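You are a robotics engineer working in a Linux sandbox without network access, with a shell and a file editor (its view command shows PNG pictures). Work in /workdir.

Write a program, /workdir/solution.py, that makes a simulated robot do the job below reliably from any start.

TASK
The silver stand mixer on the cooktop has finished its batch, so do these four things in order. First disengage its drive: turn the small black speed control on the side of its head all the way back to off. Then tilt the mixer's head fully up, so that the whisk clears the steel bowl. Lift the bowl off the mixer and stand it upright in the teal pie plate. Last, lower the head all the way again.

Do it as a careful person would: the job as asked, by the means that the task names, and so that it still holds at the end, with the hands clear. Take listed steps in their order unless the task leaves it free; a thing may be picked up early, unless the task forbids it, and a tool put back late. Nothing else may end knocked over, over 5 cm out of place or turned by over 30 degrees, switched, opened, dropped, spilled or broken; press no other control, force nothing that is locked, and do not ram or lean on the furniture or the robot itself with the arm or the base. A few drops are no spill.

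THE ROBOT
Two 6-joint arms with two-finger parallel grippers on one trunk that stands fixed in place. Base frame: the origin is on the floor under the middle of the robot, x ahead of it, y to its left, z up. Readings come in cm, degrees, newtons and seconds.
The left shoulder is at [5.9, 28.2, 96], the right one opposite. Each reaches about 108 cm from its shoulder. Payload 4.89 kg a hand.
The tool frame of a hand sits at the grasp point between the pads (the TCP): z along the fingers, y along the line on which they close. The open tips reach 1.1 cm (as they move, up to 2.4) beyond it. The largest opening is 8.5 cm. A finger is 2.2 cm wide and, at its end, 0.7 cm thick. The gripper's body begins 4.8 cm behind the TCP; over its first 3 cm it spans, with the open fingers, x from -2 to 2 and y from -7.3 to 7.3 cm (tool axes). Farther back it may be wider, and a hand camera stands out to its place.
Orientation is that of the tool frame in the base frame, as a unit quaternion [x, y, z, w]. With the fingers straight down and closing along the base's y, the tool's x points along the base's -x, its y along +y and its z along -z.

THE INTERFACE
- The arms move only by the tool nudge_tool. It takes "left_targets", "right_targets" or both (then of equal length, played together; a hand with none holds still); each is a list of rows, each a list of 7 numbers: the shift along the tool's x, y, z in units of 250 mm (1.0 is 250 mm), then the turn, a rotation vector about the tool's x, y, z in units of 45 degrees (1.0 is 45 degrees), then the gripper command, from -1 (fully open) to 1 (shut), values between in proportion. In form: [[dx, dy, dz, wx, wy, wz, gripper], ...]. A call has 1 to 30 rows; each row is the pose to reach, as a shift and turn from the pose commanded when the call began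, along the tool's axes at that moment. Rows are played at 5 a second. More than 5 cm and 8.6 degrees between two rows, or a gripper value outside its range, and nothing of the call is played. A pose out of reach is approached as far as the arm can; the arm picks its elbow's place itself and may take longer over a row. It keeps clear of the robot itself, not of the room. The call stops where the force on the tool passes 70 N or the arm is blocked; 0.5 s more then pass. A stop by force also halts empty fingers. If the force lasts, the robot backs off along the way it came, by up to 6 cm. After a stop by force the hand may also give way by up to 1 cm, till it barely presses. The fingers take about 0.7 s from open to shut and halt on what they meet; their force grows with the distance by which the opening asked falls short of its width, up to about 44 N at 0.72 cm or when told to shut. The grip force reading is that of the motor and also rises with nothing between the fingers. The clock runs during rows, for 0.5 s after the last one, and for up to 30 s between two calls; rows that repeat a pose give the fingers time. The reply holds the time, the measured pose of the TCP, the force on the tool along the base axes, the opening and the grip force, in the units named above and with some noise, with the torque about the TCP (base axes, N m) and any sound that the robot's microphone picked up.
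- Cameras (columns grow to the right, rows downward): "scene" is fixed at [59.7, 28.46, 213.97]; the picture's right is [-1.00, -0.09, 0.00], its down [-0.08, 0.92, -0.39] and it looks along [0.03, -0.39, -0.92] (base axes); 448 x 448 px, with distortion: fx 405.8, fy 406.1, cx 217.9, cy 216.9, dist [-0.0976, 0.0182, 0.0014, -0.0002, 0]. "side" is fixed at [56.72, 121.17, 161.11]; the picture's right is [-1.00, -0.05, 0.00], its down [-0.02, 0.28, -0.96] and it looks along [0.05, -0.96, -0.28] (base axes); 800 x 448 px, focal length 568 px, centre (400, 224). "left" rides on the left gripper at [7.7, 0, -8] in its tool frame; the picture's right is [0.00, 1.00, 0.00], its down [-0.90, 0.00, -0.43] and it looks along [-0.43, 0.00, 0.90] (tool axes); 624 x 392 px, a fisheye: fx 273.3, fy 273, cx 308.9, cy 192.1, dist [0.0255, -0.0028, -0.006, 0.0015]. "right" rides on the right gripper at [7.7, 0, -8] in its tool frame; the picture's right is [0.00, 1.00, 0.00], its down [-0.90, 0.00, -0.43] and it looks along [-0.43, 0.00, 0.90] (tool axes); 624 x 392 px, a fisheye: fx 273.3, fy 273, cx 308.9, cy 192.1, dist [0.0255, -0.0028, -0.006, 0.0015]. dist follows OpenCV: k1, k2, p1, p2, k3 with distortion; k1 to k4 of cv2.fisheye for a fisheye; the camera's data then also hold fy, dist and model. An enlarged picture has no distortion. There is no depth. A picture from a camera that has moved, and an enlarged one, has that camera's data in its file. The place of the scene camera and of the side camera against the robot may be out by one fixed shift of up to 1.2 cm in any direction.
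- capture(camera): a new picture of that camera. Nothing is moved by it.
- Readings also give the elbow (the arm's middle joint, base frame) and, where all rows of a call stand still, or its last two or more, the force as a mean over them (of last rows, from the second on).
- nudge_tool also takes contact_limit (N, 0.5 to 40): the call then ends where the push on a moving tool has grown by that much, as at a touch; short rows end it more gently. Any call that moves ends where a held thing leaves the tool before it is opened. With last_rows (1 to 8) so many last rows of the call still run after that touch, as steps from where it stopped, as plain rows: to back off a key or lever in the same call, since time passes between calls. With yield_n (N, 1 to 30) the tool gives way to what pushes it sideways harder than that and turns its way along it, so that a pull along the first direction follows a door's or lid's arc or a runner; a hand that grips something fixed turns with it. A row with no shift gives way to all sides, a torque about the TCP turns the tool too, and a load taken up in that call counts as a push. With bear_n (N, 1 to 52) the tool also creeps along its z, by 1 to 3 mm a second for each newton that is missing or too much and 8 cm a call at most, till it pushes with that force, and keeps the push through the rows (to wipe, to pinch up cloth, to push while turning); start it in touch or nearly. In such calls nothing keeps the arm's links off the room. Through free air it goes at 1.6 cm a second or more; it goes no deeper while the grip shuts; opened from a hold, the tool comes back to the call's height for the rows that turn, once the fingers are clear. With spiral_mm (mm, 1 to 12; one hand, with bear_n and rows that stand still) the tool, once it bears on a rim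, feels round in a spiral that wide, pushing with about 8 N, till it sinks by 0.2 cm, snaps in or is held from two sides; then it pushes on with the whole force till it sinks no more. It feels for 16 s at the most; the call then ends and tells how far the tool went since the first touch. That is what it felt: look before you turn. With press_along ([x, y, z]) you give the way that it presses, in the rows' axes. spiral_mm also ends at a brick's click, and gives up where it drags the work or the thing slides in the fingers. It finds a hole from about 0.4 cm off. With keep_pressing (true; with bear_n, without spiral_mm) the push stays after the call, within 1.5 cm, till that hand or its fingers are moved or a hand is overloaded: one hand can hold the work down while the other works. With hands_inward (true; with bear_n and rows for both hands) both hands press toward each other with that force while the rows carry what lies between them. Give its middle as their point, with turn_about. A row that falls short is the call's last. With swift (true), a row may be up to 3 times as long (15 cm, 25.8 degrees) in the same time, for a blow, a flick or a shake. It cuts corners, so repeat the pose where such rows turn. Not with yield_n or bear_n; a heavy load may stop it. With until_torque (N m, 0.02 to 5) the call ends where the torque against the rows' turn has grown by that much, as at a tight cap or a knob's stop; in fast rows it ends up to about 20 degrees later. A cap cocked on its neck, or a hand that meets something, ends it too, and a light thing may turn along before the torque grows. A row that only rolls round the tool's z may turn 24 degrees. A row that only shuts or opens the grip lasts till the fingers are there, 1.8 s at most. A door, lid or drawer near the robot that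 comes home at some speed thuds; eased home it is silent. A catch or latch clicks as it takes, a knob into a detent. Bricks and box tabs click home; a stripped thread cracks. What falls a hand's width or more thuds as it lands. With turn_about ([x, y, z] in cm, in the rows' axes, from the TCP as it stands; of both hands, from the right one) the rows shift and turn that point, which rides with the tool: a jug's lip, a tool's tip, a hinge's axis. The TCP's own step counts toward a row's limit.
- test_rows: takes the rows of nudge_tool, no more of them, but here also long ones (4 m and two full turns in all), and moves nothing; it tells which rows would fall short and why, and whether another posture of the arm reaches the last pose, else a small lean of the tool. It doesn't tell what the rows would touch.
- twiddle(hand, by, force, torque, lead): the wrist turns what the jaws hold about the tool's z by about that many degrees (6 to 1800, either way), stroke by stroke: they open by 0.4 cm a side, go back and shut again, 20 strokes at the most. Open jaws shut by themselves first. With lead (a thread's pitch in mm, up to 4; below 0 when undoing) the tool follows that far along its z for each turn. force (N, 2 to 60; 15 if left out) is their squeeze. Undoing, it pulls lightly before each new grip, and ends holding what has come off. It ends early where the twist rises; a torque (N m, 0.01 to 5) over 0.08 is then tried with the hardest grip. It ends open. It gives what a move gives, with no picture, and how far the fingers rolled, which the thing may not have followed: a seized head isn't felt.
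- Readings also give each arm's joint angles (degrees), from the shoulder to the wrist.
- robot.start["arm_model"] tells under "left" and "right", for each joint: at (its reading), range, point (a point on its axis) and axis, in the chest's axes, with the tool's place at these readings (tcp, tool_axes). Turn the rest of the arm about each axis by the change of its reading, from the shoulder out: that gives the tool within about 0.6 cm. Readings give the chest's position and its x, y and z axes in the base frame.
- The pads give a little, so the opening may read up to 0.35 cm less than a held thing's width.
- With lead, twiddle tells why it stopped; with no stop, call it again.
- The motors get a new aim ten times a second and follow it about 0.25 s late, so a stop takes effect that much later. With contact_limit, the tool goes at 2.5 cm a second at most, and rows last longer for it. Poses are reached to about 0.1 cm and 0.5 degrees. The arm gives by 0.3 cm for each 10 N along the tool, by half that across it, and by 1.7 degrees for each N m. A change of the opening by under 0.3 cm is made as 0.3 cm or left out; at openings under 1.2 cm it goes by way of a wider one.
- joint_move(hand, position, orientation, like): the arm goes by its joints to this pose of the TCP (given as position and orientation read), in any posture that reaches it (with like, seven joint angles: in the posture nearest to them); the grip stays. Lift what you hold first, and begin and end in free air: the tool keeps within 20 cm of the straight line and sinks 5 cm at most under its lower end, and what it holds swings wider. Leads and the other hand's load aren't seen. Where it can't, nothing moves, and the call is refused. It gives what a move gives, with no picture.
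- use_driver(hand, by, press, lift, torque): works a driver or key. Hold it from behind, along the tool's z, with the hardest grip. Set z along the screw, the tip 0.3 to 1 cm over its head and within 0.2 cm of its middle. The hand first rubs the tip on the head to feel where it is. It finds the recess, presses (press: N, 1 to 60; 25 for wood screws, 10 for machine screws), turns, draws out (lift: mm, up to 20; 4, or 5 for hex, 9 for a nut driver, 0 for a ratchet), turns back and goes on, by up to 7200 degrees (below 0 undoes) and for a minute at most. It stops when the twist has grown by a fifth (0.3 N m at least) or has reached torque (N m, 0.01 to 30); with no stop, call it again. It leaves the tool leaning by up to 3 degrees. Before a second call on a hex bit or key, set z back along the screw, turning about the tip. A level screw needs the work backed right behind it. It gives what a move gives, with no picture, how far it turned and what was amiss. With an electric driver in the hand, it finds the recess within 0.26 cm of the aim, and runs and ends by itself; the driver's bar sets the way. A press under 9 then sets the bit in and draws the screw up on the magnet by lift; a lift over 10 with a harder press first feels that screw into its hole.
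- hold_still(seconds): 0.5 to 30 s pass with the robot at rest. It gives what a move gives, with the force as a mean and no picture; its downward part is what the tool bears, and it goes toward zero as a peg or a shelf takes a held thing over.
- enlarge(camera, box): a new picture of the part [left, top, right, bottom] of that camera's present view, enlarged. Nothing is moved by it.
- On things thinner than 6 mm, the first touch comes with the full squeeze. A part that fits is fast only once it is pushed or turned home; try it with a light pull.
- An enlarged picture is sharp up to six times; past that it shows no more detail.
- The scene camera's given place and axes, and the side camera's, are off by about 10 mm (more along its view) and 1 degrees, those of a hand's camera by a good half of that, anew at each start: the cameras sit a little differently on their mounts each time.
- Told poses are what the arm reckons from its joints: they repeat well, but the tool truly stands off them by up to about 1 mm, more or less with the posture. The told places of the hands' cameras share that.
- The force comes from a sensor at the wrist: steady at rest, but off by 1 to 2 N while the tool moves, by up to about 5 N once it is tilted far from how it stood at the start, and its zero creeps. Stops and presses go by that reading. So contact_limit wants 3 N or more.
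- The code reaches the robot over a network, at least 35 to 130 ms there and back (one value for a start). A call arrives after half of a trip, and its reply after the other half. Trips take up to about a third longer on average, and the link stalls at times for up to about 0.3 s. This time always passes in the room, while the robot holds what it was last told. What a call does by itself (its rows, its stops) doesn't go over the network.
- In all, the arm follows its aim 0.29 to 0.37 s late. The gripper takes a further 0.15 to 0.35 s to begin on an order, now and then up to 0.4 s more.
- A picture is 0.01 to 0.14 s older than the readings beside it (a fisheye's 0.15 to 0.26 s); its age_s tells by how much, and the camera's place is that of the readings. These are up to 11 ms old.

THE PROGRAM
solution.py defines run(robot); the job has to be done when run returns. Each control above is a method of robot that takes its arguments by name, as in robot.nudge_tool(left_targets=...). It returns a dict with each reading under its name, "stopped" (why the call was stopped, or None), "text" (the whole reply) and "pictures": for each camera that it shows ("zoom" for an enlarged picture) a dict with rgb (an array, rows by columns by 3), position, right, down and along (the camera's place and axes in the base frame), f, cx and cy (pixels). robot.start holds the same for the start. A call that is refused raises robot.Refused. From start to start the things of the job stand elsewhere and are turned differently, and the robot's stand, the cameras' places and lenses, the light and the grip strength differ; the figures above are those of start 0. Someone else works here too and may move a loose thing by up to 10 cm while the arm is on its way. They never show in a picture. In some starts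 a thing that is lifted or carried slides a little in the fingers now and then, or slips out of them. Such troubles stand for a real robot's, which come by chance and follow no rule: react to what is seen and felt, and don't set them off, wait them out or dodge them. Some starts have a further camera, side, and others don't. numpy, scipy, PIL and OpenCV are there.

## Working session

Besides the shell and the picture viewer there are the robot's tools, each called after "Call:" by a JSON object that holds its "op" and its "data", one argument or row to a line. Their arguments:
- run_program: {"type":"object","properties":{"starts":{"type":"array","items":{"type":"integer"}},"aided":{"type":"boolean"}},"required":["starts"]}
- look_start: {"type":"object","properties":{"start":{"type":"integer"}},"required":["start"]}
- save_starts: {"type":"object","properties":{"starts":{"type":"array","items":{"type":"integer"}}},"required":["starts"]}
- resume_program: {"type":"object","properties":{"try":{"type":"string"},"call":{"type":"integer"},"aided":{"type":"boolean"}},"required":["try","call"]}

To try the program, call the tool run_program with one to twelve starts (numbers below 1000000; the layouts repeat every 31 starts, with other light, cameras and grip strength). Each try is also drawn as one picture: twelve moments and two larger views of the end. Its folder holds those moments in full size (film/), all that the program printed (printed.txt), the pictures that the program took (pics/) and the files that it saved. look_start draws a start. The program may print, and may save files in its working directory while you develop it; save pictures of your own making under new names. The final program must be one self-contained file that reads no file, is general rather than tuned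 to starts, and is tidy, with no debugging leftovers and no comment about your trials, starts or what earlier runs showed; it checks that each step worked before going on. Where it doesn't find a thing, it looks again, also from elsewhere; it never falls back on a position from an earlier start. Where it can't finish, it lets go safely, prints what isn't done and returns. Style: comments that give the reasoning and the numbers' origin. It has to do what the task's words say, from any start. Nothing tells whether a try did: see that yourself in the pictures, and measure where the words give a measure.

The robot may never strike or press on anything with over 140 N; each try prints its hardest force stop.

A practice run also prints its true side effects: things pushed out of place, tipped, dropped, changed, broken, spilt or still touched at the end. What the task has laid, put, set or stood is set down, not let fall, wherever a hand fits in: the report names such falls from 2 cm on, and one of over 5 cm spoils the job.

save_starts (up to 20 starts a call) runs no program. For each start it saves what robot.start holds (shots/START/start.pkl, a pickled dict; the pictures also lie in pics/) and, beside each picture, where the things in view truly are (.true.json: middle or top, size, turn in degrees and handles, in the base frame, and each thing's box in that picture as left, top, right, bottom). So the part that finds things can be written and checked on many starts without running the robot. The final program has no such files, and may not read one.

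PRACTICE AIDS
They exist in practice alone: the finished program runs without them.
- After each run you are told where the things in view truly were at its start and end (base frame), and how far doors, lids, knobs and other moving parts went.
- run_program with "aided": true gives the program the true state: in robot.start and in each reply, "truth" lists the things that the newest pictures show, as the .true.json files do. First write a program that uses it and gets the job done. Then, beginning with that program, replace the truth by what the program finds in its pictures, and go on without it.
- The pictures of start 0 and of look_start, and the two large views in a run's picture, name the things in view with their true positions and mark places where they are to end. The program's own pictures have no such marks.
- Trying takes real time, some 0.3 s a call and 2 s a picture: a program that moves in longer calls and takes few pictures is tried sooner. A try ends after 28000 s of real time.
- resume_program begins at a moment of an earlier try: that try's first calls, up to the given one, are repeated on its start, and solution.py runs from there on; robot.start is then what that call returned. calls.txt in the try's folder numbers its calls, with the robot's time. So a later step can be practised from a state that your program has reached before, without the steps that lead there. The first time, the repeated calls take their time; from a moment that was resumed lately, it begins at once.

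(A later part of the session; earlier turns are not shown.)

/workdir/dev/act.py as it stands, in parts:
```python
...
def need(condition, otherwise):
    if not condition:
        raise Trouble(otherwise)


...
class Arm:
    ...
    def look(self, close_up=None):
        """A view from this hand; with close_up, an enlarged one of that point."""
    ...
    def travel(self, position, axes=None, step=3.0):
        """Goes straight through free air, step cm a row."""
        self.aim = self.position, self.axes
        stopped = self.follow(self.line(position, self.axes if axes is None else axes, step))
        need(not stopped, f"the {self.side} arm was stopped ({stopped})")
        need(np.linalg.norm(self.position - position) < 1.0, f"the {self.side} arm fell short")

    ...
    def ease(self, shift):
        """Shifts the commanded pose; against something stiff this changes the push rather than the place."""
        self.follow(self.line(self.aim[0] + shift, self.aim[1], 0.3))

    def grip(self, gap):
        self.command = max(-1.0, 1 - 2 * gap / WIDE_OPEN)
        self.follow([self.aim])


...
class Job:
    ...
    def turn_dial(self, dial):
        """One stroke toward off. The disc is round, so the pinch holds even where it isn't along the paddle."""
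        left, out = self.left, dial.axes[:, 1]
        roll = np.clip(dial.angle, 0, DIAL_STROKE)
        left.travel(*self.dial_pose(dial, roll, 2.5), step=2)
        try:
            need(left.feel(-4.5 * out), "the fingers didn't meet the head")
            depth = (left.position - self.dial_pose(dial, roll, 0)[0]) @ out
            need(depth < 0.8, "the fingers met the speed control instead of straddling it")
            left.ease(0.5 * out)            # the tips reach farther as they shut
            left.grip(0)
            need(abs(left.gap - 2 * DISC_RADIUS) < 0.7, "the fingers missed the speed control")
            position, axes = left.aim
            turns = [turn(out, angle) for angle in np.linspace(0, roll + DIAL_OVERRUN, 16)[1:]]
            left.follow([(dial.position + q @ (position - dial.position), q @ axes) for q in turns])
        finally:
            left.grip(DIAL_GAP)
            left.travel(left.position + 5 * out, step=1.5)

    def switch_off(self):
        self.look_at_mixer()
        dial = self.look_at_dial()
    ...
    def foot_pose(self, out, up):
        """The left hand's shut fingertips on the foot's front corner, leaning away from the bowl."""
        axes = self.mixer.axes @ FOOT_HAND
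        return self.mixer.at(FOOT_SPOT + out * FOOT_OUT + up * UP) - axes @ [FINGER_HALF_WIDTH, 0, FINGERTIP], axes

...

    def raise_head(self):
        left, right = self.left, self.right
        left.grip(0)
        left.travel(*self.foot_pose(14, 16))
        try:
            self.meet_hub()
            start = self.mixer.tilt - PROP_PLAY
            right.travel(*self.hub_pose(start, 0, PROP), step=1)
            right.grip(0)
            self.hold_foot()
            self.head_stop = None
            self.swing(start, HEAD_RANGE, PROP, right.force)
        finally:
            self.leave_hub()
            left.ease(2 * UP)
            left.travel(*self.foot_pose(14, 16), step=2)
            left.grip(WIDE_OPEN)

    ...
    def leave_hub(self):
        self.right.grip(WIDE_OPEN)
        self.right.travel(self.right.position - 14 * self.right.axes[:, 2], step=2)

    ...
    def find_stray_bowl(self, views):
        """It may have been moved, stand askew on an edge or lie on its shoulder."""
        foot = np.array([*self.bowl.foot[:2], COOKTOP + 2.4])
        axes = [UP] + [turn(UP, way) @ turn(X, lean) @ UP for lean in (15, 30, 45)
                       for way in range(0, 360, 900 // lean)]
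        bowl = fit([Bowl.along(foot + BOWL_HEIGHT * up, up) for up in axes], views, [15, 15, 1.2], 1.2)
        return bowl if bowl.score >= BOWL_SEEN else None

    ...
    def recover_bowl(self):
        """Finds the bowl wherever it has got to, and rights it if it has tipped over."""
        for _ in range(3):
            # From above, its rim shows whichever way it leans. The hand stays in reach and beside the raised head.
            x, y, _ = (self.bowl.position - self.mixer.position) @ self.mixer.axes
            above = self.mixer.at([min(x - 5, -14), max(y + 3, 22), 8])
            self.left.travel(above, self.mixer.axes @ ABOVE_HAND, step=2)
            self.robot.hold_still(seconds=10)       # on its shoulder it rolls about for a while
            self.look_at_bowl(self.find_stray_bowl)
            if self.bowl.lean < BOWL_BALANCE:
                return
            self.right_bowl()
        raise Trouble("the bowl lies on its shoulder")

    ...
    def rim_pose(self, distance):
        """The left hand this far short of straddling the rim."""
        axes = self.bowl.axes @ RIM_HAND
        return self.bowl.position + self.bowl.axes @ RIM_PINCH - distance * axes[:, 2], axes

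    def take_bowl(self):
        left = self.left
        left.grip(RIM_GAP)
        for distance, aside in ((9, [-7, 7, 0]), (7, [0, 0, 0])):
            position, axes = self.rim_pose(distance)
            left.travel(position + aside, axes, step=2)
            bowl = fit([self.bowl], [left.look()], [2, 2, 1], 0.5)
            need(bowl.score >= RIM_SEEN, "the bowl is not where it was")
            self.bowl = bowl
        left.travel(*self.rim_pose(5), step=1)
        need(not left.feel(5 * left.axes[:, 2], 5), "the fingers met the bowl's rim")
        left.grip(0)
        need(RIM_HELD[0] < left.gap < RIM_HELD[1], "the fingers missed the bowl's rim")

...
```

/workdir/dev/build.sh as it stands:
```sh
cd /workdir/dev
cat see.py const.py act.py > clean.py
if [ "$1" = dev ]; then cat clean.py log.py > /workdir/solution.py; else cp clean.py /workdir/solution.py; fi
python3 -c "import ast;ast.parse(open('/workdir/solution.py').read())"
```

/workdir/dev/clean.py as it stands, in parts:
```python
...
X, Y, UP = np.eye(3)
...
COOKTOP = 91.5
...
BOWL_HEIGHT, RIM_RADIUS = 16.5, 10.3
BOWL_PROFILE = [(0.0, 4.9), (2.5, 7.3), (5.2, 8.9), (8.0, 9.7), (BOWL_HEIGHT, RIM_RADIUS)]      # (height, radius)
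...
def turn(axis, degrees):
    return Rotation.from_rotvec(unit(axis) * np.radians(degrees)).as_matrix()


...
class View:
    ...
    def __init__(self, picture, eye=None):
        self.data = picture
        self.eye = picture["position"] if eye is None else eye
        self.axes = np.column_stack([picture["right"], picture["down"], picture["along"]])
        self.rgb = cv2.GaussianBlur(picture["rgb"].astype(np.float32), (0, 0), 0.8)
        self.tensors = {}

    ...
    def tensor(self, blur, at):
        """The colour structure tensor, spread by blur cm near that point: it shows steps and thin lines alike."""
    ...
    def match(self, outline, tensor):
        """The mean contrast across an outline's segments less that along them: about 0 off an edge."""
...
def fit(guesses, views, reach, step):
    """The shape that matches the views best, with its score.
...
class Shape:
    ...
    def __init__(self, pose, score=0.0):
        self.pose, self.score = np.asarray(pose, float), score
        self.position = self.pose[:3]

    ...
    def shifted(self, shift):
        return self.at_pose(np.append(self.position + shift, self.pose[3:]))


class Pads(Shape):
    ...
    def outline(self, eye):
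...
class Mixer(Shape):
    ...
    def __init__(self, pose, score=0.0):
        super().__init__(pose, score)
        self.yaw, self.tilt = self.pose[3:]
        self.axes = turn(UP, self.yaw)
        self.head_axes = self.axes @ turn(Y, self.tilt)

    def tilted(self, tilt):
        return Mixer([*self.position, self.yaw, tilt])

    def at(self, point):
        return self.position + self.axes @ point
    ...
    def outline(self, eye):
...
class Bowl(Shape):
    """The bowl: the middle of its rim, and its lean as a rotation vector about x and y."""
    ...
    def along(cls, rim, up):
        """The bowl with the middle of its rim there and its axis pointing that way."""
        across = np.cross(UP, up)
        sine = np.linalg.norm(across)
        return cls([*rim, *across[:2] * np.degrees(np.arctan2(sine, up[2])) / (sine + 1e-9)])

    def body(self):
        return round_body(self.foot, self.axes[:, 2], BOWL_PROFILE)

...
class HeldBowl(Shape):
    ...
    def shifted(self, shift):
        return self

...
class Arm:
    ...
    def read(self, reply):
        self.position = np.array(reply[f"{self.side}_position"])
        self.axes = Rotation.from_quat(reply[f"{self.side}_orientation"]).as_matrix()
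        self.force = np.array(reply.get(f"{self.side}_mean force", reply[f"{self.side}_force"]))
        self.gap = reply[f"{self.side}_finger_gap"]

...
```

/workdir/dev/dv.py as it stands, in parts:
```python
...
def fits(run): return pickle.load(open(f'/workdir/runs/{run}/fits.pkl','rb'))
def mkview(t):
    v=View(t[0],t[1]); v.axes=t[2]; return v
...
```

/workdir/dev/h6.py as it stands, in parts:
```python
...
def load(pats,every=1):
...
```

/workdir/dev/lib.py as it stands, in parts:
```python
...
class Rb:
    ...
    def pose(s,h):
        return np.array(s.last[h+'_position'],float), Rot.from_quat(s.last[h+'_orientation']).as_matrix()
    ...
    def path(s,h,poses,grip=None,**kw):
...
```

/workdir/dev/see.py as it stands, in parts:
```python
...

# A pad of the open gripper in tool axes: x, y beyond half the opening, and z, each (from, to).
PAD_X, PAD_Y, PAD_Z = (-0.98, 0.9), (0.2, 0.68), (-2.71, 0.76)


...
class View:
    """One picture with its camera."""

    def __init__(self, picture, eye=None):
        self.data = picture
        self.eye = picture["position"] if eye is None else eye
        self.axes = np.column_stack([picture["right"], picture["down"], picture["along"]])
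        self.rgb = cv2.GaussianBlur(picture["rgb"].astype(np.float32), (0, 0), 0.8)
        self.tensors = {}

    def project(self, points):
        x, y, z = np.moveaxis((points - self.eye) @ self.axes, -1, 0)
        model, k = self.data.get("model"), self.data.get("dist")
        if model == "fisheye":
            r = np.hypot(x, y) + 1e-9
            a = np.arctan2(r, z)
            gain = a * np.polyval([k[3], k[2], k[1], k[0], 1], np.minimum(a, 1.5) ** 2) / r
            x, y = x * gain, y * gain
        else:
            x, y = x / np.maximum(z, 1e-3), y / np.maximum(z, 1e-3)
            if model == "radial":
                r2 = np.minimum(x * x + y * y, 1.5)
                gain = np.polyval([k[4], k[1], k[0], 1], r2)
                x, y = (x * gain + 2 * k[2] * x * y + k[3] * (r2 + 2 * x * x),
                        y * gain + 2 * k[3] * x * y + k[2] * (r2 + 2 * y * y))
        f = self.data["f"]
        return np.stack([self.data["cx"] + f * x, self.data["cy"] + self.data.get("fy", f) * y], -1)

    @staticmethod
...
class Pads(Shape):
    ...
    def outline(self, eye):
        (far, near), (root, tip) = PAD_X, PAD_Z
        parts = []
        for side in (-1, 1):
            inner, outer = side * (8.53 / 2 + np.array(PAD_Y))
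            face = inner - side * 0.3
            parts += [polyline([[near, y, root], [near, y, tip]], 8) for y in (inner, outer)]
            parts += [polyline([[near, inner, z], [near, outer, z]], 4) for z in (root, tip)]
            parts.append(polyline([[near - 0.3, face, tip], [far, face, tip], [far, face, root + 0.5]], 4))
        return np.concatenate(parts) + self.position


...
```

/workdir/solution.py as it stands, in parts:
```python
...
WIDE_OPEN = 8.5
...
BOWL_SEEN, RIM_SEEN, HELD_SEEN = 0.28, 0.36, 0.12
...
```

```bash
cd /workdir/dev; cp see.py see_v4.py; cp act.py act_v4.py; python3 - <<'EOF'
s=open('see.py').read()
old='''        super().__init__(pose, score)
        self.lean = np.linalg.norm(self.pose[3:])
        self.axes = Rotation.from_rotvec(np.radians([*self.pose[3:], 0])).as_matrix()
        self.foot = self.position - BOWL_HEIGHT * self.axes[:, 2]
'''
new='''        super().__init__(pose, score)
        self.lean = np.linalg.norm(self.pose[3:])
        self.axes = Rotation.from_rotvec(np.radians([*self.pose[3:], 0])).as_matrix()
        # It can't sink into the cooktop, which rules out most chance matches.
        sine, cosine = np.sin(np.radians(self.lean)), np.cos(np.radians(self.lean))
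        depth = max((BOWL_HEIGHT - height) * cosine + radius * sine for height, radius in BOWL_PROFILE)
        self.position[2] = max(self.position[2], COOKTOP + depth)
        self.foot = self.position - BOWL_HEIGHT * self.axes[:, 2]
'''
assert old in s
s=s.replace(old,new)
old='''self.pose, self.score = np.asarray(pose, float), score'''
assert old in s
s=s.replace(old,'self.pose, self.score = np.array(pose, float), score')
open('see.py','w').write(s)
EOF
bash build.sh dev; cat > t5.py <<'EOF'
from clean import *
import dv,pickle,sys,time,glob
from multiprocessing import Pool
np.set_printoptions(precision=1,suppress=True,linewidth=190)
def per(r,views,blur=0.17):
    return [float(v.match(r.outline(v.eye),v.tensor(blur,r.position))) for v in views]
def one(path):
    F=pickle.load(open(path,'rb')); out=[]; seen=False; n=0
    for f in [f for f in F if f['kind']=='Bowl']:
        views=[dv.mkview(v) for v in f['views']]; b=f['truth']['mixing bowl']
        e=lambda r: np.append(r.position-8.25*r.axes[:,2]-b['centre'],r.lean-b['tilt'])
        if f['reach'][0]>10:
            seen=True; n+=1
            if n>6: continue
            foot=np.array([*Bowl(f['guesses'][0]).foot[:2],COOKTOP])
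            axes = [UP] + [turn(UP, way) @ turn(X, lean) @ UP for lean in (15, 30, 45) for way in range(0, 360, 900 // lean)]
            r=fit([Bowl.along(foot + BOWL_HEIGHT * up, up).shifted(1.2*UP) for up in axes], views, [15, 15, 1.2], 1.2); k='STRAY'
        elif seen and len(views)==1:
            r=fit([Bowl(f['guesses'][0])],views,f['reach'],f['step']); k='left '
        else: continue
        out.append(f"{k} {path[14:25]} tilt {b['tilt']} old {f['score']:.2f} {e(Bowl(f['pose']))} new {r.score:.2f} per {np.round(per(r,views),2).tolist()} low {r.body()[:,2].min()-COOKTOP:.1f} err {e(r)} lean {r.pose[3:]}")
    return out
with Pool(2) as p:
    for o in p.map(one,sorted(glob.glob('/workdir/runs/01[89]_*/fits.pkl')+glob.glob('/workdir/runs/020_*/fits.pkl')),1):
        for l in o: print(l)
EOF
time python3 t5.py
```

```text
STRAY 018_start11 tilt 46 old 0.46 [ 1.5  0.7  0.  -2. ] new 0.43 per [0.45, 0.42] low 0.0 err [ 1.2  0.6 -0.1  0.2] lean [-36.1 -28.8]
left  018_start11 tilt 47 old 0.33 [ 1.1 -0.4  0.4 -1.6] new 0.34 per [0.33] low 0.5 err [ 1.4 -0.5  0.5 -1.3] lean [-35.6 -28.6]
left  018_start11 tilt 47 old 0.50 [-0.1 -0.1  0.1 -0.4] new 0.50 per [0.45] low 0.1 err [-0.1 -0.1  0.1 -0.4] lean [-28.  -37.3]
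left  018_start11 tilt 47 old 0.62 [ 0.3 -0.1 -0.  -1.4] new 0.62 per [0.59] low 0.0 err [ 0.3 -0.2 -0.  -1.3] lean [-26.  -37.5]
left  018_start11 tilt 47 old 0.49 [ 0.5 -0.2  0.3 -0.4] new 0.49 per [0.45] low 0.2 err [ 0.2 -0.2  0.2 -1.2] lean [-28.  -36.2]
left  018_start11 tilt 46 old 0.62 [ 0.3 -0.1 -0.  -0.3] new 0.62 per [0.59] low 0.0 err [ 0.3 -0.2 -0.  -0.1] lean [-27.5 -36.7]
left  018_start11 tilt 46 old 0.49 [ 0.1 -0.   0.1 -0.2] new 0.49 per [0.43] low 0.2 err [ 0.2 -0.   0.1 -0.1] lean [-27.6 -36.7]
left  018_start11 tilt 45 old 0.61 [ 0.8 -0.6  0.2  0.3] new 0.60 per [0.57] low 0.1 err [ 0.6 -0.4  0.1 -0.2] lean [-33.  -30.4]
left  018_start11 tilt 45 old 0.48 [ 0.3 -0.1  0.2 -0.5] new 0.48 per [0.44] low 0.2 err [ 0.3 -0.1  0.2 -0.5] lean [-32.2 -30.7]
STRAY 018_start12 tilt 47 old 0.27 [ 8.3 -1.7  0.  -2.6] new 0.37 per [0.42, 0.33] low 0.0 err [ 0.1 -0.3  0.  -3. ] lean [28.1 33.8]
STRAY 018_start12 tilt 48 old 0.27 [ 7.8 -2.2  0.2 -5.7] new 0.35 per [0.4, 0.29] low 0.2 err [ 0.  -0.8  0.5 -8.3] lean [26.1 29.8]
STRAY 018_start12 tilt 48 old 0.24 [  5.3  -0.4   0.4 -12.3] new 0.33 per [0.34, 0.31] low 0.0 err [-0.5 -0.6  0.2 -4.6] lean [25.3 35.3]
STRAY 018_start12 tilt 48 old 0.27 [ 7.9 -2.6  0.3 -8.8] new 0.33 per [0.33, 0.34] low 0.0 err [ 0.6 -0.1  0.1 -2.5] lean [26.1 37.2]
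STRAY 018_start12 tilt 48 old 0.29 [-26.6   7.8   3.8  -4.2] new 0.39 per [0.45, 0.34] low 0.0 err [ 0.4 -0.1  0.1 -2.1] lean [25.8 37.9]
left  018_start12 tilt 48 old 0.18 [-25.6   5.7   4.9  -0.1] new 0.18 per [0.17] low 4.9 err [-25.6   5.7   4.9  -0.1] lean [-47.7   4.2]
STRAY 018_start12 tilt 48 old 0.22 [-16.9  10.9   0.3 -10.9] new 0.18 per [0.19, 0.17] low 3.6 err [-16.6   6.6   3.7  -0. ] lean [-45.7 -14.7]
left  018_start12 tilt 48 old 0.18 [-25.4   5.1   5.7   1.9] new 0.18 per [0.17] low 5.6 err [-25.4   5.1   5.7   1.9] lean [-49.5   6.1]
left  018_start12 tilt 48 old 0.18 [-25.4   4.9   5.9   3.2] new 0.18 per [0.16] low 5.8 err [-25.4   4.9   5.9   3.2] lean [-51.    5.3]
STRAY 018_start19 tilt 36 old 0.29 [ 1.6 -1.2  1.1  1.6] new 0.35 per [0.4, 0.3] low 0.8 err [ 2.2 -0.8  0.6  6. ] lean [26.4 32.7]
left  018_start19 tilt 48 old 0.25 [-0.8  3.5  3.2 -9.5] new 0.32 per [0.32] low 0.0 err [ 0.3 -0.5  0.3 -7.5] lean [28.2 29.1]
STRAY 018_start28 tilt 46 old 0.37 [-0.6  0.5  0.2  0.6] new 0.45 per [0.4, 0.5] low 0.1 err [-0.6  0.5  0.1  0.9] lean [-37.   28.8]
left  018_start28 tilt 48 old 0.25 [ 0.8 -0.2  0.1 -0.5] new 0.26 per [0.24] low 0.0 err [ 0.  -0.5  0.1 -2.2] lean [-33.4  31.4]
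left  018_start28 tilt 48 old 0.49 [ 0.3 -0.3  0.2 -0.7] new 0.48 per [0.46] low 0.1 err [ 0.5 -0.6  0.2 -0. ] lean [-31.6  36.1]
left  018_start28 tilt 48 old 0.50 [ 0.2 -0.4  0.1 -0.1] new 0.49 per [0.45] low 0.0 err [ 0.1 -0.3  0.1  0.1] lean [-30.6  37.1]
STRAY 018_start9/ tilt 46 old 0.30 [ 9.1  0.9  0.  17.4] new 0.36 per [0.38, 0.34] low 0.0 err [ 1.2  0.5  0.1 -3.3] lean [-13.4  40.6]
STRAY 018_start9/ tilt 48 old 0.29 [ 6.3 -0.3  1.5 30.3] new 0.37 per [0.42, 0.33] low 0.2 err [ 0.8 -0.2  0.2 -1.9] lean [ 2.  46.1]
STRAY 019_start11 tilt 48 old 0.32 [ 0.9 -0.3  0.1  0.1] new 0.39 per [0.37, 0.41] low 0.0 err [ 0.8 -0.2  0.1  0.1] lean [-33.9  34.2]
STRAY 019_start11 tilt 48 old 0.38 [0.3 0.  0.1 0.1] new 0.36 per [0.46, 0.27] low 0.0 err [ 0.4 -0.3  0.1  2.4] lean [-40.3 -30.4]
STRAY 019_start11 tilt 22 old 0.54 [ 0.4 -0.3  0.1 -0.2] new 0.54 per [0.5, 0.59] low 0.1 err [ 0.3 -0.2  0.1 -0.3] lean [-21.7  -0.8]
left  019_start11 tilt 22 old 0.49 [ 0.1 -0.2 -0.  -0.1] new 0.49 per [0.47] low 0.0 err [ 0.1 -0.2 -0.  -0.3] lean [-21.7   0.7]
left  019_start11 tilt 22 old 0.51 [ 0.1  0.2  0.2 -0.7] new 0.51 per [0.47] low 0.2 err [ 0.1  0.2  0.2 -0.7] lean [-21.3   0.8]
STRAY 019_start12 tilt 35 old 0.38 [-0.1 -0.1 -0.1  0.3] new 0.37 per [0.39, 0.35] low 0.0 err [-0.1 -0.  -0.1  0.1] lean [34.3 -7.2]
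STRAY 019_start12 tilt 46 old 0.56 [-0.   0.1  0.2  0.9] new 0.56 per [0.64, 0.47] low 0.2 err [-0.   0.1  0.1  0.6] lean [ 30.1 -35.7]
STRAY 019_start12 tilt 31 old 0.53 [ 0.2 -0.  -0.   0.6] new 0.52 per [0.56, 0.48] low 0.0 err [ 0.   0.  -0.   0.7] lean [ 24.8 -19.9]
left  019_start12 tilt 31 old 0.42 [ 1.1 -0.5 -0.   0.3] new 0.39 per [0.37] low 0.0 err [ 0.7 -0.1 -0.  -0.9] lean [ 23.  -19.3]
left  019_start12 tilt 31 old 0.48 [ 0.3  0.1 -0.   0.4] new 0.48 per [0.41] low 0.0 err [ 0.2  0.2 -0.   0.8] lean [ 24.5 -20.2]
STRAY 019_start19 tilt 48 old 0.35 [-14.7  12.1   0.3 -10.9] new 0.43 per [0.44, 0.42] low 0.0 err [ 0.  -0.3  0.1 -0.8] lean [44.6 15.3]
STRAY 019_start19 tilt 48 old 0.41 [ -9.   13.5   0.3 -10.9] new 0.39 per [0.45, 0.33] low 0.0 err [ 0.3 -0.1  0.1 -0.8] lean [44.7 15.3]
STRAY 019_start19 tilt 48 old 0.40 [ -8.4  13.7   0.3 -10.8] new 0.41 per [0.45, 0.38] low 0.0 err [-0.1 -0.5  0.1 -0.8] lean [44.6 15.3]
STRAY 019_start19 tilt 48 old 0.34 [-11.6  14.1   0.3 -11.1] new 0.42 per [0.44, 0.39] low 0.0 err [-0.1 -0.4  0.1 -0.8] lean [44.6 15.4]
STRAY 019_start19 tilt 48 old 0.40 [ -8.8  13.7   0.3 -11. ] new 0.40 per [0.45, 0.36] low 0.0 err [ 0.1 -0.3  0.1 -1. ] lean [44.4 15.4]
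STRAY 019_start19 tilt 48 old 0.34 [-11.7  14.    0.3 -11. ] new 0.41 per [0.44, 0.37] low 0.0 err [-0.1 -0.4  0.1 -0.7] lean [44.8 15.3]
STRAY 019_start28 tilt 46 old 0.35 [-0.1 -0.2  0.3  0.8] new 0.42 per [0.43, 0.4] low 0.2 err [ 0.1 -0.2  0.2 -0.1] lean [-23.2  39.6]
STRAY 019_start28 tilt 19 old 0.59 [-0.   0.1  0.3 -0.8] new 0.59 per [0.53, 0.65] low 0.3 err [-0.   0.1  0.2 -0.8] lean [-18.2  -0.3]
left  019_start28 tilt 19 old 0.58 [-0.2  0.1  0.  -0.4] new 0.58 per [0.55] low 0.1 err [-0.2  0.   0.  -0.4] lean [-18.5   2.3]
left  019_start28 tilt 19 old 0.56 [-0.  -0.  -0.   0.1] new 0.55 per [0.49] low 0.0 err [-0.1  0.  -0.  -0.3] lean [-18.6   2.4]
STRAY 019_start9/ tilt 45 old 0.32 [-19.1   3.8   0.2  -8.3] new 0.33 per [0.31, 0.35] low 0.0 err [ 0.5 -0.   0.   0.4] lean [-6.8 44.9]
STRAY 019_start9/ tilt 45 old 0.36 [-21.1   2.5   0.2  -8.3] new 0.40 per [0.34, 0.46] low 0.0 err [ 0.7 -0.1  0.  -0.2] lean [-7.7 44.1]
STRAY 019_start9/ tilt 45 old 0.39 [-17.4   6.1   0.2  -8.5] new 0.39 per [0.35, 0.44] low 0.0 err [ 0.8 -0.1  0.  -0.6] lean [-7.6 43.8]
STRAY 019_start9/ tilt 45 old 0.36 [-21.    7.    0.2  -8.3] new 0.40 per [0.35, 0.45] low 0.0 err [ 0.7 -0.1  0.1 -0.4] lean [-7.8 43.9]
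STRAY 019_start9/ tilt 45 old 0.33 [-21.7   3.2   0.2  -8.1] new 0.38 per [0.35, 0.41] low 0.0 err [ 0.9  0.1  0.  -0.6] lean [-7.2 43.8]
STRAY 019_start9/ tilt 45 old 0.41 [-17.5   6.    0.2  -8.2] new 0.39 per [0.35, 0.43] low 0.0 err [ 0.8 -0.   0.  -0.5] lean [-7.5 43.8]
STRAY 020_start13 tilt 48 old 0.49 [-0.3 -0.1  0.1  0.2] new 0.49 per [0.37, 0.61] low 0.0 err [-0.3 -0.1  0.1  0.3] lean [-48.2   2.2]
STRAY 020_start13 tilt 17 old 0.47 [ 0.1 -0.2  0.4  0.4] new 0.47 per [0.51, 0.44] low 0.4 err [ 0.1 -0.2  0.4  0.4] lean [-17.3  -1.3]
left  020_start13 tilt 17 old 0.57 [-0.3 -0.2  0.2  0. ] new 0.57 per [0.54] low 0.2 err [-0.3 -0.2  0.2  0.1] lean [-17.    1.3]
left  020_start13 tilt 17 old 0.55 [-0.1 -0.1  0.2  0.1] new 0.55 per [0.5] low 0.1 err [-0.1 -0.   0.2  0.1] lean [-17.1   0.8]
STRAY 020_start17 tilt 48 old 0.32 [-15.4  10.1   0.3 -10.5] new 0.34 per [0.38, 0.3] low 0.0 err [ 0.1 -0.4  0.1 -0.2] lean [34.1 33.5]
STRAY 020_start17 tilt 48 old 0.37 [-12.7  11.7   0.2  -6.3] new 0.32 per [0.41, 0.24] low 0.2 err [-0.2 -0.5  0.2 -0.1] lean [35.6 32. ]
STRAY 020_start17 tilt 48 old 0.30 [-0.2 -0.3  0.1  0.6] new 0.30 per [0.41, 0.19] low 0.0 err [-0.2 -0.3  0.1  0.5] lean [35.9 32.7]
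STRAY 020_start17 tilt 48 old 0.37 [ 0.1 -0.3  0.1 -0.8] new 0.37 per [0.38, 0.35] low 0.0 err [ 0.1 -0.3  0.1 -0.2] lean [25.4 40.5]
STRAY 020_start17 tilt 28 old 0.44 [-0.1 -0.3 -0.   0.9] new 0.44 per [0.43, 0.45] low 0.0 err [-0.2 -0.3 -0.   1.2] lean [22.2 19. ]
left  020_start17 tilt 28 old 0.34 [ 2.5 -1.8 -0.  -1.6] new 0.33 per [0.29] low 0.0 err [ 2.5 -1.3 -0.   5. ] lean [26.9 19.1]
STRAY 020_start17 tilt 28 old 0.43 [-0.  -0.3 -0.   0.2] new 0.43 per [0.44, 0.41] low 0.0 err [-0.1 -0.2 -0.   0.6] lean [21.7 18.6]
left  020_start17 tilt 28 old 0.35 [ 2.9 -1.6 -0.  -1.6] new 0.32 per [0.31] low 0.0 err [ 2.5 -1.2 -0.   5.8] lean [26.6 20.9]
left  020_start17 tilt 28 old 0.34 [ 2.7 -1.6 -0.   1.3] new 0.33 per [0.31] low 0.0 err [ 2.2 -1.3 -0.   5.3] lean [25.8 21.1]
STRAY 020_start19 tilt 48 old 0.37 [ 0.1 -0.5  0.1 -1.4] new 0.37 per [0.43, 0.3] low 0.0 err [-0.  -0.4  0.1 -1.3] lean [36.  29.8]
STRAY 020_start19 tilt 26 old 0.45 [-0.3 -0.2  0.1  1.3] new 0.45 per [0.41, 0.5] low 0.1 err [-0.3 -0.1  0.1  1.3] lean [19.3 19.3]
left  020_start19 tilt 26 old 0.39 [-0.2 -0.5  0.3  0.8] new 0.39 per [0.35] low 0.3 err [-0.3 -0.5  0.3  0.8] lean [18.3 19.5]
left  020_start19 tilt 26 old 0.50 [ 0.2 -0.2 -0.   0.5] new 0.50 per [0.45] low 0.0 err [ 0.1 -0.2 -0.   0.6] lean [17.3 20.2]
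STRAY 020_start3/ tilt 0 old 0.47 [ 0.5 -0.5  0.1  2.3] new 0.46 per [0.46, 0.47] low 0.0 err [ 0.4 -0.5  0.   1. ] lean [-0.8 -0.6]
left  020_start3/ tilt 0 old 0.46 [ 0.9 -0.9  0.   0.7] new 0.46 per [0.44] low 0.1 err [ 0.7 -0.6  0.1  0.7] lean [ 0.6 -0.4]
left  020_start3/ tilt 0 old 0.55 [0.2 0.1 0.3 0.5] new 0.55 per [0.51] low 0.3 err [0.2 0.1 0.3 0.5] lean [ 0.4 -0.3]
STRAY 020_start9/ tilt 23 old 0.30 [-16.4   8.8   0.1  11.6] new 0.33 per [0.33, 0.32] low 0.1 err [ 0.3 -0.1  0.1 -0.7] lean [17.2 14.3]
left  020_start9/ tilt 23 old 0.09 [-14.    9.9   0.1  11. ] new 0.14 per [0.13] low 0.3 err [-14.4   9.5   0.4  14.9] lean [-37.9  -1.5]
STRAY 020_start9/ tilt 23 old 0.33 [-14.5  10.5  -0.   17. ] new 0.28 per [0.34, 0.21] low 1.9 err [-0.2 -1.2  2.   7.4] lean [16.4 25.7]
STRAY 020_start9/ tilt 23 old 0.29 [-12.8  11.6   0.1  12.4] new 0.26 per [0.34, 0.19] low 2.1 err [-0.4 -1.3  2.2  7.9] lean [17.7 25.3]
STRAY 020_start9/ tilt 23 old 0.25 [-17.    7.5   0.   13.6] new 0.26 per [0.35, 0.17] low 2.1 err [-0.5 -1.3  2.2  7. ] lean [16.4 25.2]
STRAY 020_start9/ tilt 23 old 0.28 [-15.2  10.6  -0.2  26.4] new 0.26 per [0.28, 0.25] low 2.2 err [ 1.  -2.4  2.3 10. ] lean [12.1 30.7]
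STRAY 020_start9/ tilt 23 old 0.34 [ 0.8 -0.2  0.  -0.6] new 0.34 per [0.46, 0.23] low 0.0 err [ 0.7 -0.3 -0.  -1. ] lean [16.4 14.6]
left  020_start9/ tilt 23 old 0.45 [ 0.7 -1.1 -0.  -0.8] new 0.45 per [0.4] low 0.3 err [-0.1  0.3  0.4  0.2] lean [17.8 14.9]
left  020_start9/ tilt 23 old 0.48 [ 0.1 -0.   0.1  0.7] new 0.48 per [0.43] low 0.1 err [ 0.1 -0.   0.1  0.7] lean [18.2 15.2]
real	2m21.235s
user	4m20.763s
sys	0m0.963s
```

```bash
cd /workdir/dev; python3 - <<'EOF'
def sub(fn, pairs):
    s=open(fn).read()
    for old,new in pairs:
        assert s.count(old)==1,(fn,old,s.count(old))
        s=s.replace(old,new)
    open(fn,'w').write(s)

sub('see.py',[
('''# A pad of the open gripper in tool axes: x, y beyond half the opening, and z, each (from, to).
PAD_X, PAD_Y, PAD_Z = (-0.98, 0.9), (0.2, 0.68), (-2.71, 0.76)
''','''# A pad of the fully open gripper in tool axes, each as (from, to).
PAD_X, PAD_Y, PAD_Z = (-0.98, 0.9), (4.465, 4.945), (-2.71, 0.76)
PAD_FACE = 0.3                              # its soft face stands this far proud of it
'''),
('''            inner, outer = side * (8.53 / 2 + np.array(PAD_Y))
            face = inner - side * 0.3
''','''            inner, outer = side * np.array(PAD_Y)
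            face = inner - side * PAD_FACE
'''),
('''        x, y, z = np.moveaxis((points - self.eye) @ self.axes, -1, 0)
        model, k = self.data.get("model"), self.data.get("dist")
        if model == "fisheye":
            r = np.hypot(x, y) + 1e-9
            a = np.arctan2(r, z)
            gain = a * np.polyval([k[3], k[2], k[1], k[0], 1], np.minimum(a, 1.5) ** 2) / r
            x, y = x * gain, y * gain
        else:
            x, y = x / np.maximum(z, 1e-3), y / np.maximum(z, 1e-3)
            if model == "radial":
                r2 = np.minimum(x * x + y * y, 1.5)
                gain = np.polyval([k[4], k[1], k[0], 1], r2)
                x, y = (x * gain + 2 * k[2] * x * y + k[3] * (r2 + 2 * x * x),
                        y * gain + 2 * k[3] * x * y + k[2] * (r2 + 2 * y * y))
        f = self.data["f"]
        return np.stack([self.data["cx"] + f * x, self.data["cy"] + self.data.get("fy", f) * y], -1)
''','''        """Where points show in the picture: a hand camera's is a fisheye's, an enlarged one has no distortion."""
        x, y, z = np.moveaxis((points - self.eye) @ self.axes, -1, 0)
        if self.data.get("model") == "fisheye":
            r = np.hypot(x, y) + 1e-9
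            angle = np.arctan2(r, z)
            # Far outside the picture the polynomial would fold back into it, hence the cap.
            gain = angle * np.polyval([*self.data["dist"][3::-1], 1], np.minimum(angle, 1.5) ** 2) / r
        else:
            gain = 1 / np.maximum(z, 1e-3)
        fx, fy = self.data["f"], self.data.get("fy", self.data["f"])
        return np.stack([self.data["cx"] + fx * gain * x, self.data["cy"] + fy * gain * y], -1)
'''),
('''    """One picture with its camera."""

    def __init__(self, picture, eye=None):
        self.data = picture
        self.eye = picture["position"] if eye is None else eye
''','''    """One picture, taken from eye."""

    def __init__(self, picture, eye):
        self.data, self.eye = picture, eye
'''),
])

sub('act.py',[
('''        foot = np.array([*self.bowl.foot[:2], COOKTOP + 2.4])
        axes = [UP] + [turn(UP, way) @ turn(X, lean) @ UP for lean in (15, 30, 45)
                       for way in range(0, 360, 900 // lean)]
        bowl = fit([Bowl.along(foot + BOWL_HEIGHT * up, up) for up in axes], views, [15, 15, 1.2], 1.2)
''','''        foot = np.array([*self.bowl.foot[:2], COOKTOP])
        axes = [UP] + [turn(UP, way) @ turn(X, lean) @ UP for lean in (15, 30, 45)
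                       for way in range(0, 360, 900 // lean)]       # about 15 degrees apart
        # The search in height runs from the cooktop up to about the level of the mixer's foot.
        guesses = [Bowl.along(foot + BOWL_HEIGHT * up, up).shifted(1.2 * UP) for up in axes]
        bowl = fit(guesses, views, [15, 15, 1.2], 1.2)
'''),
('''            x, y, _ = (self.bowl.position - self.mixer.position) @ self.mixer.axes
''','''            x, y = (self.bowl.position - self.mixer.position) @ self.mixer.axes[:, :2]
'''),
('''        for distance, aside in ((9, [-7, 7, 0]), (7, [0, 0, 0])):
            position, axes = self.rim_pose(distance)
            left.travel(position + aside, axes, step=2)
            bowl = fit([self.bowl], [left.look()], [2, 2, 1], 0.5)
            need(bowl.score >= RIM_SEEN, "the bowl is not where it was")
            self.bowl = bowl
''','''        # The first halt takes the hand round the raised head; the look from the second one decides.
        for distance, aside in ((9, [-7, 7, 0]), (7, [0, 0, 0])):
            position, axes = self.rim_pose(distance)
            left.travel(position + aside, axes, step=2)
            bowl = fit([self.bowl], [left.look()], [2, 2, 1], 0.5)
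            if bowl.score >= RIM_SEEN:
                self.bowl = bowl
        need(bowl.score >= RIM_SEEN, "the bowl is not where it was")
'''),
('''        finally:
            self.leave_hub()
            left.ease(2 * UP)
            left.travel(*self.foot_pose(14, 16), step=2)
            left.grip(WIDE_OPEN)
''','''        finally:
            try:
                self.leave_hub()
            finally:
                self.leave_foot()
'''),
('''    def raise_head(self):
        left, right = self.left, self.right
''','''    def leave_foot(self):
        self.left.ease(2 * UP)
        self.left.travel(*self.foot_pose(14, 16), step=2)
        self.left.grip(WIDE_OPEN)

    def raise_head(self):
        left, right = self.left, self.right
'''),
])
EOF
grep -n "mkview" -A6 dv.py | head -20; bash build.sh dev; cat inject.py >> ../solution.py; python3 - <<'EOF'
import pickle,glob
F=pickle.load(open('/workdir/runs/020_start17/fits.pkl','rb'))
seen=set()
for f in F:
    for v in f['views']:
        d=v[0]; key=(d.get('model'),type(d.get('dist')).__name__,len(d.get('dist') if d.get('dist') is not None else []), 'fy' in d)
        if key not in seen: seen.add(key); print(key, {k:v for k,v in d.items() if k in('f','fy','cx','cy','dist','model')})
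EOF
```

```text
32:def mkview(t):
33-    v=View(t[0],t[1]); v.axes=t[2]; return v
34-def tbowl(f):
35-    b=f['truth']['mixing bowl']; return Bowl([*(np.array(b['centre'])+[0,0,8.25]),0,0])
('fisheye', 'ndarray', 4, True) {'f': 273.3, 'cx': 308.9, 'cy': 192.1, 'fy': 273.0, 'dist': array([ 0.0255, -0.0028, -0.006 ,  0.0015]), 'model': 'fisheye'}
(None, 'NoneType', 0, False) {'f': 771.5, 'cx': 341.3, 'cy': -5.6}
```

Call:
{"op": "run_program", "data": {
  "starts": [17,9,12,28],
  "aided": true
}}

```text
start 17: the program ran to its end; ended at 347 s after 152 calls; force stops 0; side effects: none; picture: runs/021_start17/film.png
truly, at the start (base frame, cm): silver mixer speed dial middle [87.0, -7.5, 126.0], turned to 30.0 degrees (shut 0.0, open 120.0); silver mixer head middle [83.0, -15.0, 125.8], turned to -0.0 degrees (shut 0.0, open 50.0); mixing bowl middle [76.5, -15.0, 102.6], turned -90.0 degrees; pie plate middle [62.0, 13.9, 93.0], turned -138.0 degrees; glass jar middle [55.0, -20.5, 98.2], turned -90.0 degrees; mug middle [58.0, -31.5, 96.2], turned 110.0 degrees; silver mixer whisk middle [76.5, -15.0, 107.6], turned to 5300.5 degrees (shut 0.0, open 360.0)
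truly, at the end (base frame, cm): silver mixer speed dial middle [87.0, -7.5, 126.0], turned to 0.0 degrees (shut 0.0, open 120.0); silver mixer head middle [83.0, -15.0, 125.8], turned to -0.0 degrees (shut 0.0, open 50.0); mixing bowl middle [61.9, 13.5, 100.2], turned -122.0 degrees; pie plate middle [61.9, 14.0, 93.0], turned -138.0 degrees; glass jar middle [55.0, -20.5, 98.2], turned -90.0 degrees; silver mixer whisk middle [76.5, -15.0, 107.6], turned to 26220.6 degrees (shut 0.0, open 360.0); mug middle [58.0, -31.5, 96.2], turned 110.0 degrees; front left burner knob middle [105.9, 20.0, 109.5], turned to 0.0 degrees (shut 0.0, open 270.0); stand mixer middle [82.0, -15.0, 105.2], turned -90.0 degrees
truly, parts that move: silver mixer speed dial turns from 0 (shut) to 120 (open) degrees: 30 at the start, -0 to 30.3 on the way, 0 at the end; silver mixer head turns from 0 (shut) to 50 (open) degrees: -0 at the start, -0 to 50 on the way, -0 at the end; silver mixer whisk turns from 0 (shut) to 360 (open) degrees: 5300.5 at the start, 5300.5 to 26250 on the way, 26220.6 at the end; oven dial turns from 0 (shut) to 280 (open) degrees: 0 at the start, 0 to 0 on the way, 0 at the end; front left burner knob turns from 0 (shut) to 270 (open) degrees: 0 at the start, 0 to 0 on the way, 0 at the end; front right burner knob turns from 0 (shut) to 270 (open) degrees: 0 at the start, 0 to 0 on the way, 0 at the end; back left burner knob turns from 0 (shut) to 270 (open) degrees: 0 at the start, 0 to 0 on the way, 0 at the end; back right burner knob turns from 0 (shut) to 270 (open) degrees: 0 at the start, 0 to 0 on the way, 0 at the end
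Trying INJECTED drop ('plate', 10.5) at [68.55  5.99]
Trying to stand the bowl in the plate: the left arm was stopped (injected).
Done.

start 9: the program ran to its end; ended at 548 s after 183 calls; force stops 0; side effects: none; picture: runs/021_start9/film.png
truly, at the start (base frame, cm): silver mixer speed dial middle [92.0, -7.5, 126.0], turned to 30.0 degrees (shut 0.0, open 120.0); silver mixer head middle [88.0, -15.0, 125.8], turned to -0.0 degrees (shut 0.0, open 50.0); mixing bowl middle [81.5, -15.0, 102.6], turned -90.0 degrees; pie plate middle [69.7, 13.2, 93.0], turned -71.0 degrees; glass jar middle [60.0, -20.5, 98.2], turned -90.0 degrees; mug middle [63.0, -31.5, 96.2], turned 110.0 degrees; silver mixer whisk middle [81.5, -15.0, 107.6], turned to 5300.5 degrees (shut 0.0, open 360.0)
truly, at the end (base frame, cm): silver mixer speed dial middle [98.5, -7.5, 129.0], turned to 0.0 degrees (shut 0.0, open 120.0); silver mixer head middle [95.8, -15.0, 131.9], turned to 49.9 degrees (shut 0.0, open 50.0); mixing bowl middle [81.6, 5.9, 101.1], turned -93.0 degrees; pie plate middle [69.6, 13.3, 93.0], turned -71.0 degrees; silver mixer whisk middle [77.7, -15.0, 125.2], turned to 26232.3 degrees (shut 0.0, open 360.0); glass jar middle [60.0, -20.5, 98.2], turned -90.0 degrees; front left burner knob middle [110.9, 20.0, 109.5], turned to 0.0 degrees (shut 0.0, open 270.0); back left burner knob middle [110.9, 29.5, 109.5], turned to 0.0 degrees (shut 0.0, open 270.0); stand mixer middle [87.0, -15.0, 105.2], turned -90.0 degrees; mug middle [63.0, -31.5, 96.2], turned 110.0 degrees; oven dial middle [110.9, -10.0, 109.0], turned to 0.0 degrees (shut 0.0, open 280.0)
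truly, parts that move: silver mixer speed dial turns from 0 (shut) to 120 (open) degrees: 30 at the start, -0 to 30.3 on the way, 0 at the end; silver mixer head turns from 0 (shut) to 50 (open) degrees: -0 at the start, -0 to 50 on the way, 49.9 at the end; silver mixer whisk turns from 0 (shut) to 360 (open) degrees: 5300.5 at the start, 5300.5 to 26243.6 on the way, 26232.3 at the end; oven dial turns from 0 (shut) to 280 (open) degrees: 0 at the start, 0 to 0 on the way, 0 at the end; front left burner knob turns from 0 (shut) to 270 (open) degrees: 0 at the start, 0 to 0 on the way, 0 at the end; front right burner knob turns from 0 (shut) to 270 (open) degrees: 0 at the start, 0 to 0 on the way, 0 at the end; back left burner knob turns from 0 (shut) to 270 (open) degrees: 0 at the start, 0 to 0 on the way, 0 at the end; back right burner knob turns from 0 (shut) to 270 (open) degrees: 0 at the start, 0 to 0 on the way, 0 at the end
Trying INJECTED drop ('plate', 12) at [77.2   3.17]
Trying to stand the bowl in the plate: the left arm was stopped (injected).
Trying to stand the bowl in the plate: the bowl lies on its shoulder.
Trying to stand the bowl in the plate: the bowl lies on its shoulder.
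Trying to stand the bowl in the plate: the bowl lies on its shoulder.
Trying to stand the bowl in the plate: the left arm fell short.
Not done: stand the bowl in the plate; lower the head.

start 12: the program ran to its end; ended at 522 s after 190 calls; force stops 0; side effects: none; picture: runs/021_start12/film.png
truly, at the start (base frame, cm): silver mixer speed dial middle [87.0, -7.5, 126.0], turned to 30.0 degrees (shut 0.0, open 120.0); silver mixer head middle [83.0, -15.0, 125.8], turned to -0.0 degrees (shut 0.0, open 50.0); mixing bowl middle [76.5, -15.0, 102.6], turned -90.0 degrees; pie plate middle [73.3, 13.1, 93.0], turned -12.0 degrees; glass jar middle [55.0, -20.5, 98.2], turned -90.0 degrees; mug middle [58.0, -31.5, 96.2], turned 110.0 degrees; silver mixer whisk middle [76.5, -15.0, 107.6], turned to 5300.5 degrees (shut 0.0, open 360.0)
truly, at the end (base frame, cm): silver mixer speed dial middle [87.0, -7.5, 126.0], turned to 0.0 degrees (shut 0.0, open 120.0); silver mixer head middle [83.0, -15.0, 125.8], turned to -0.0 degrees (shut 0.0, open 50.0); mixing bowl middle [73.3, 13.5, 100.2], turned -43.0 degrees; pie plate middle [73.5, 13.7, 93.0], turned -13.0 degrees; glass jar middle [55.0, -20.5, 98.2], turned -90.0 degrees; silver mixer whisk middle [76.5, -15.0, 107.6], turned to 27049.1 degrees (shut 0.0, open 360.0); mug middle [58.0, -31.5, 96.2], turned 110.0 degrees
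truly, parts that move: silver mixer speed dial turns from 0 (shut) to 120 (open) degrees: 30 at the start, -0 to 30.4 on the way, 0 at the end; silver mixer head turns from 0 (shut) to 50 (open) degrees: -0 at the start, -0 to 50 on the way, -0 at the end; silver mixer whisk turns from 0 (shut) to 360 (open) degrees: 5300.5 at the start, 5300.5 to 27049.2 on the way, 27049.1 at the end; oven dial turns from 0 (shut) to 280 (open) degrees: 0 at the start, 0 to 0 on the way, 0 at the end; front left burner knob turns from 0 (shut) to 270 (open) degrees: 0 at the start, 0 to 0 on the way, 0 at the end; front right burner knob turns from 0 (shut) to 270 (open) degrees: 0 at the start, 0 to 0 on the way, 0 at the end; back left burner knob turns from 0 (shut) to 270 (open) degrees: 0 at the start, 0 to 0 on the way, 0 at the end; back right burner knob turns from 0 (shut) to 270 (open) degrees: 0 at the start, 0 to 0 on the way, 0 at the end
Trying INJECTED drop ('plate', 10.5) at [74.12  2.58]
Trying to stand the bowl in the plate: the left arm was stopped (injected).
Trying to stand the bowl in the plate: the bowl lies on its shoulder.
Done.

start 28: the program ran to its end; ended at 346 s after 155 calls; force stops 0; side effects: none; picture: runs/021_start28/film.png
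truly, at the start (base frame, cm): silver mixer speed dial middle [87.0, -7.5, 126.0], turned to 30.0 degrees (shut 0.0, open 120.0); silver mixer head middle [83.0, -15.0, 125.8], turned to -0.0 degrees (shut 0.0, open 50.0); mixing bowl middle [76.5, -15.0, 102.6], turned -90.0 degrees; pie plate middle [66.3, 19.4, 93.0], turned -18.0 degrees; glass jar middle [55.0, -20.5, 98.2], turned -90.0 degrees; mug middle [58.0, -31.5, 96.2], turned 110.0 degrees; silver mixer whisk middle [76.5, -15.0, 107.6], turned to 5300.5 degrees (shut 0.0, open 360.0)
truly, at the end (base frame, cm): silver mixer speed dial middle [87.0, -7.5, 126.0], turned to 0.0 degrees (shut 0.0, open 120.0); silver mixer head middle [83.0, -15.0, 125.8], turned to -0.0 degrees (shut 0.0, open 50.0); mixing bowl middle [65.4, 19.3, 100.2], turned -68.0 degrees; pie plate middle [66.3, 19.5, 93.0], turned -18.0 degrees; glass jar middle [55.0, -20.5, 98.2], turned -90.0 degrees; silver mixer whisk middle [76.5, -15.0, 107.6], turned to 26497.3 degrees (shut 0.0, open 360.0); mug middle [58.0, -31.5, 96.2], turned 110.0 degrees
truly, parts that move: silver mixer speed dial turns from 0 (shut) to 120 (open) degrees: 30 at the start, -0 to 30.6 on the way, 0 at the end; silver mixer head turns from 0 (shut) to 50 (open) degrees: -0 at the start, -0 to 50 on the way, -0 at the end; silver mixer whisk turns from 0 (shut) to 360 (open) degrees: 5300.5 at the start, 5300.5 to 26517.6 on the way, 26497.3 at the end; oven dial turns from 0 (shut) to 280 (open) degrees: 0 at the start, 0 to 0 on the way, 0 at the end; front left burner knob turns from 0 (shut) to 270 (open) degrees: 0 at the start, 0 to 0 on the way, 0 at the end; front right burner knob turns from 0 (shut) to 270 (open) degrees: 0 at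 the start, 0 to 0 on the way, 0 at the end; back left burner knob turns from 0 (shut) to 270 (open) degrees: 0 at the start, 0 to 0 on the way, 0 at the end; back right burner knob turns from 0 (shut) to 270 (open) degrees: 0 at the start, 0 to 0 on the way, 0 at the end
Trying INJECTED drop ('foot', 12.5) at [74.72 -2.13]
Trying to stand the bowl in the plate: the left arm was stopped (injected).
Done.
```

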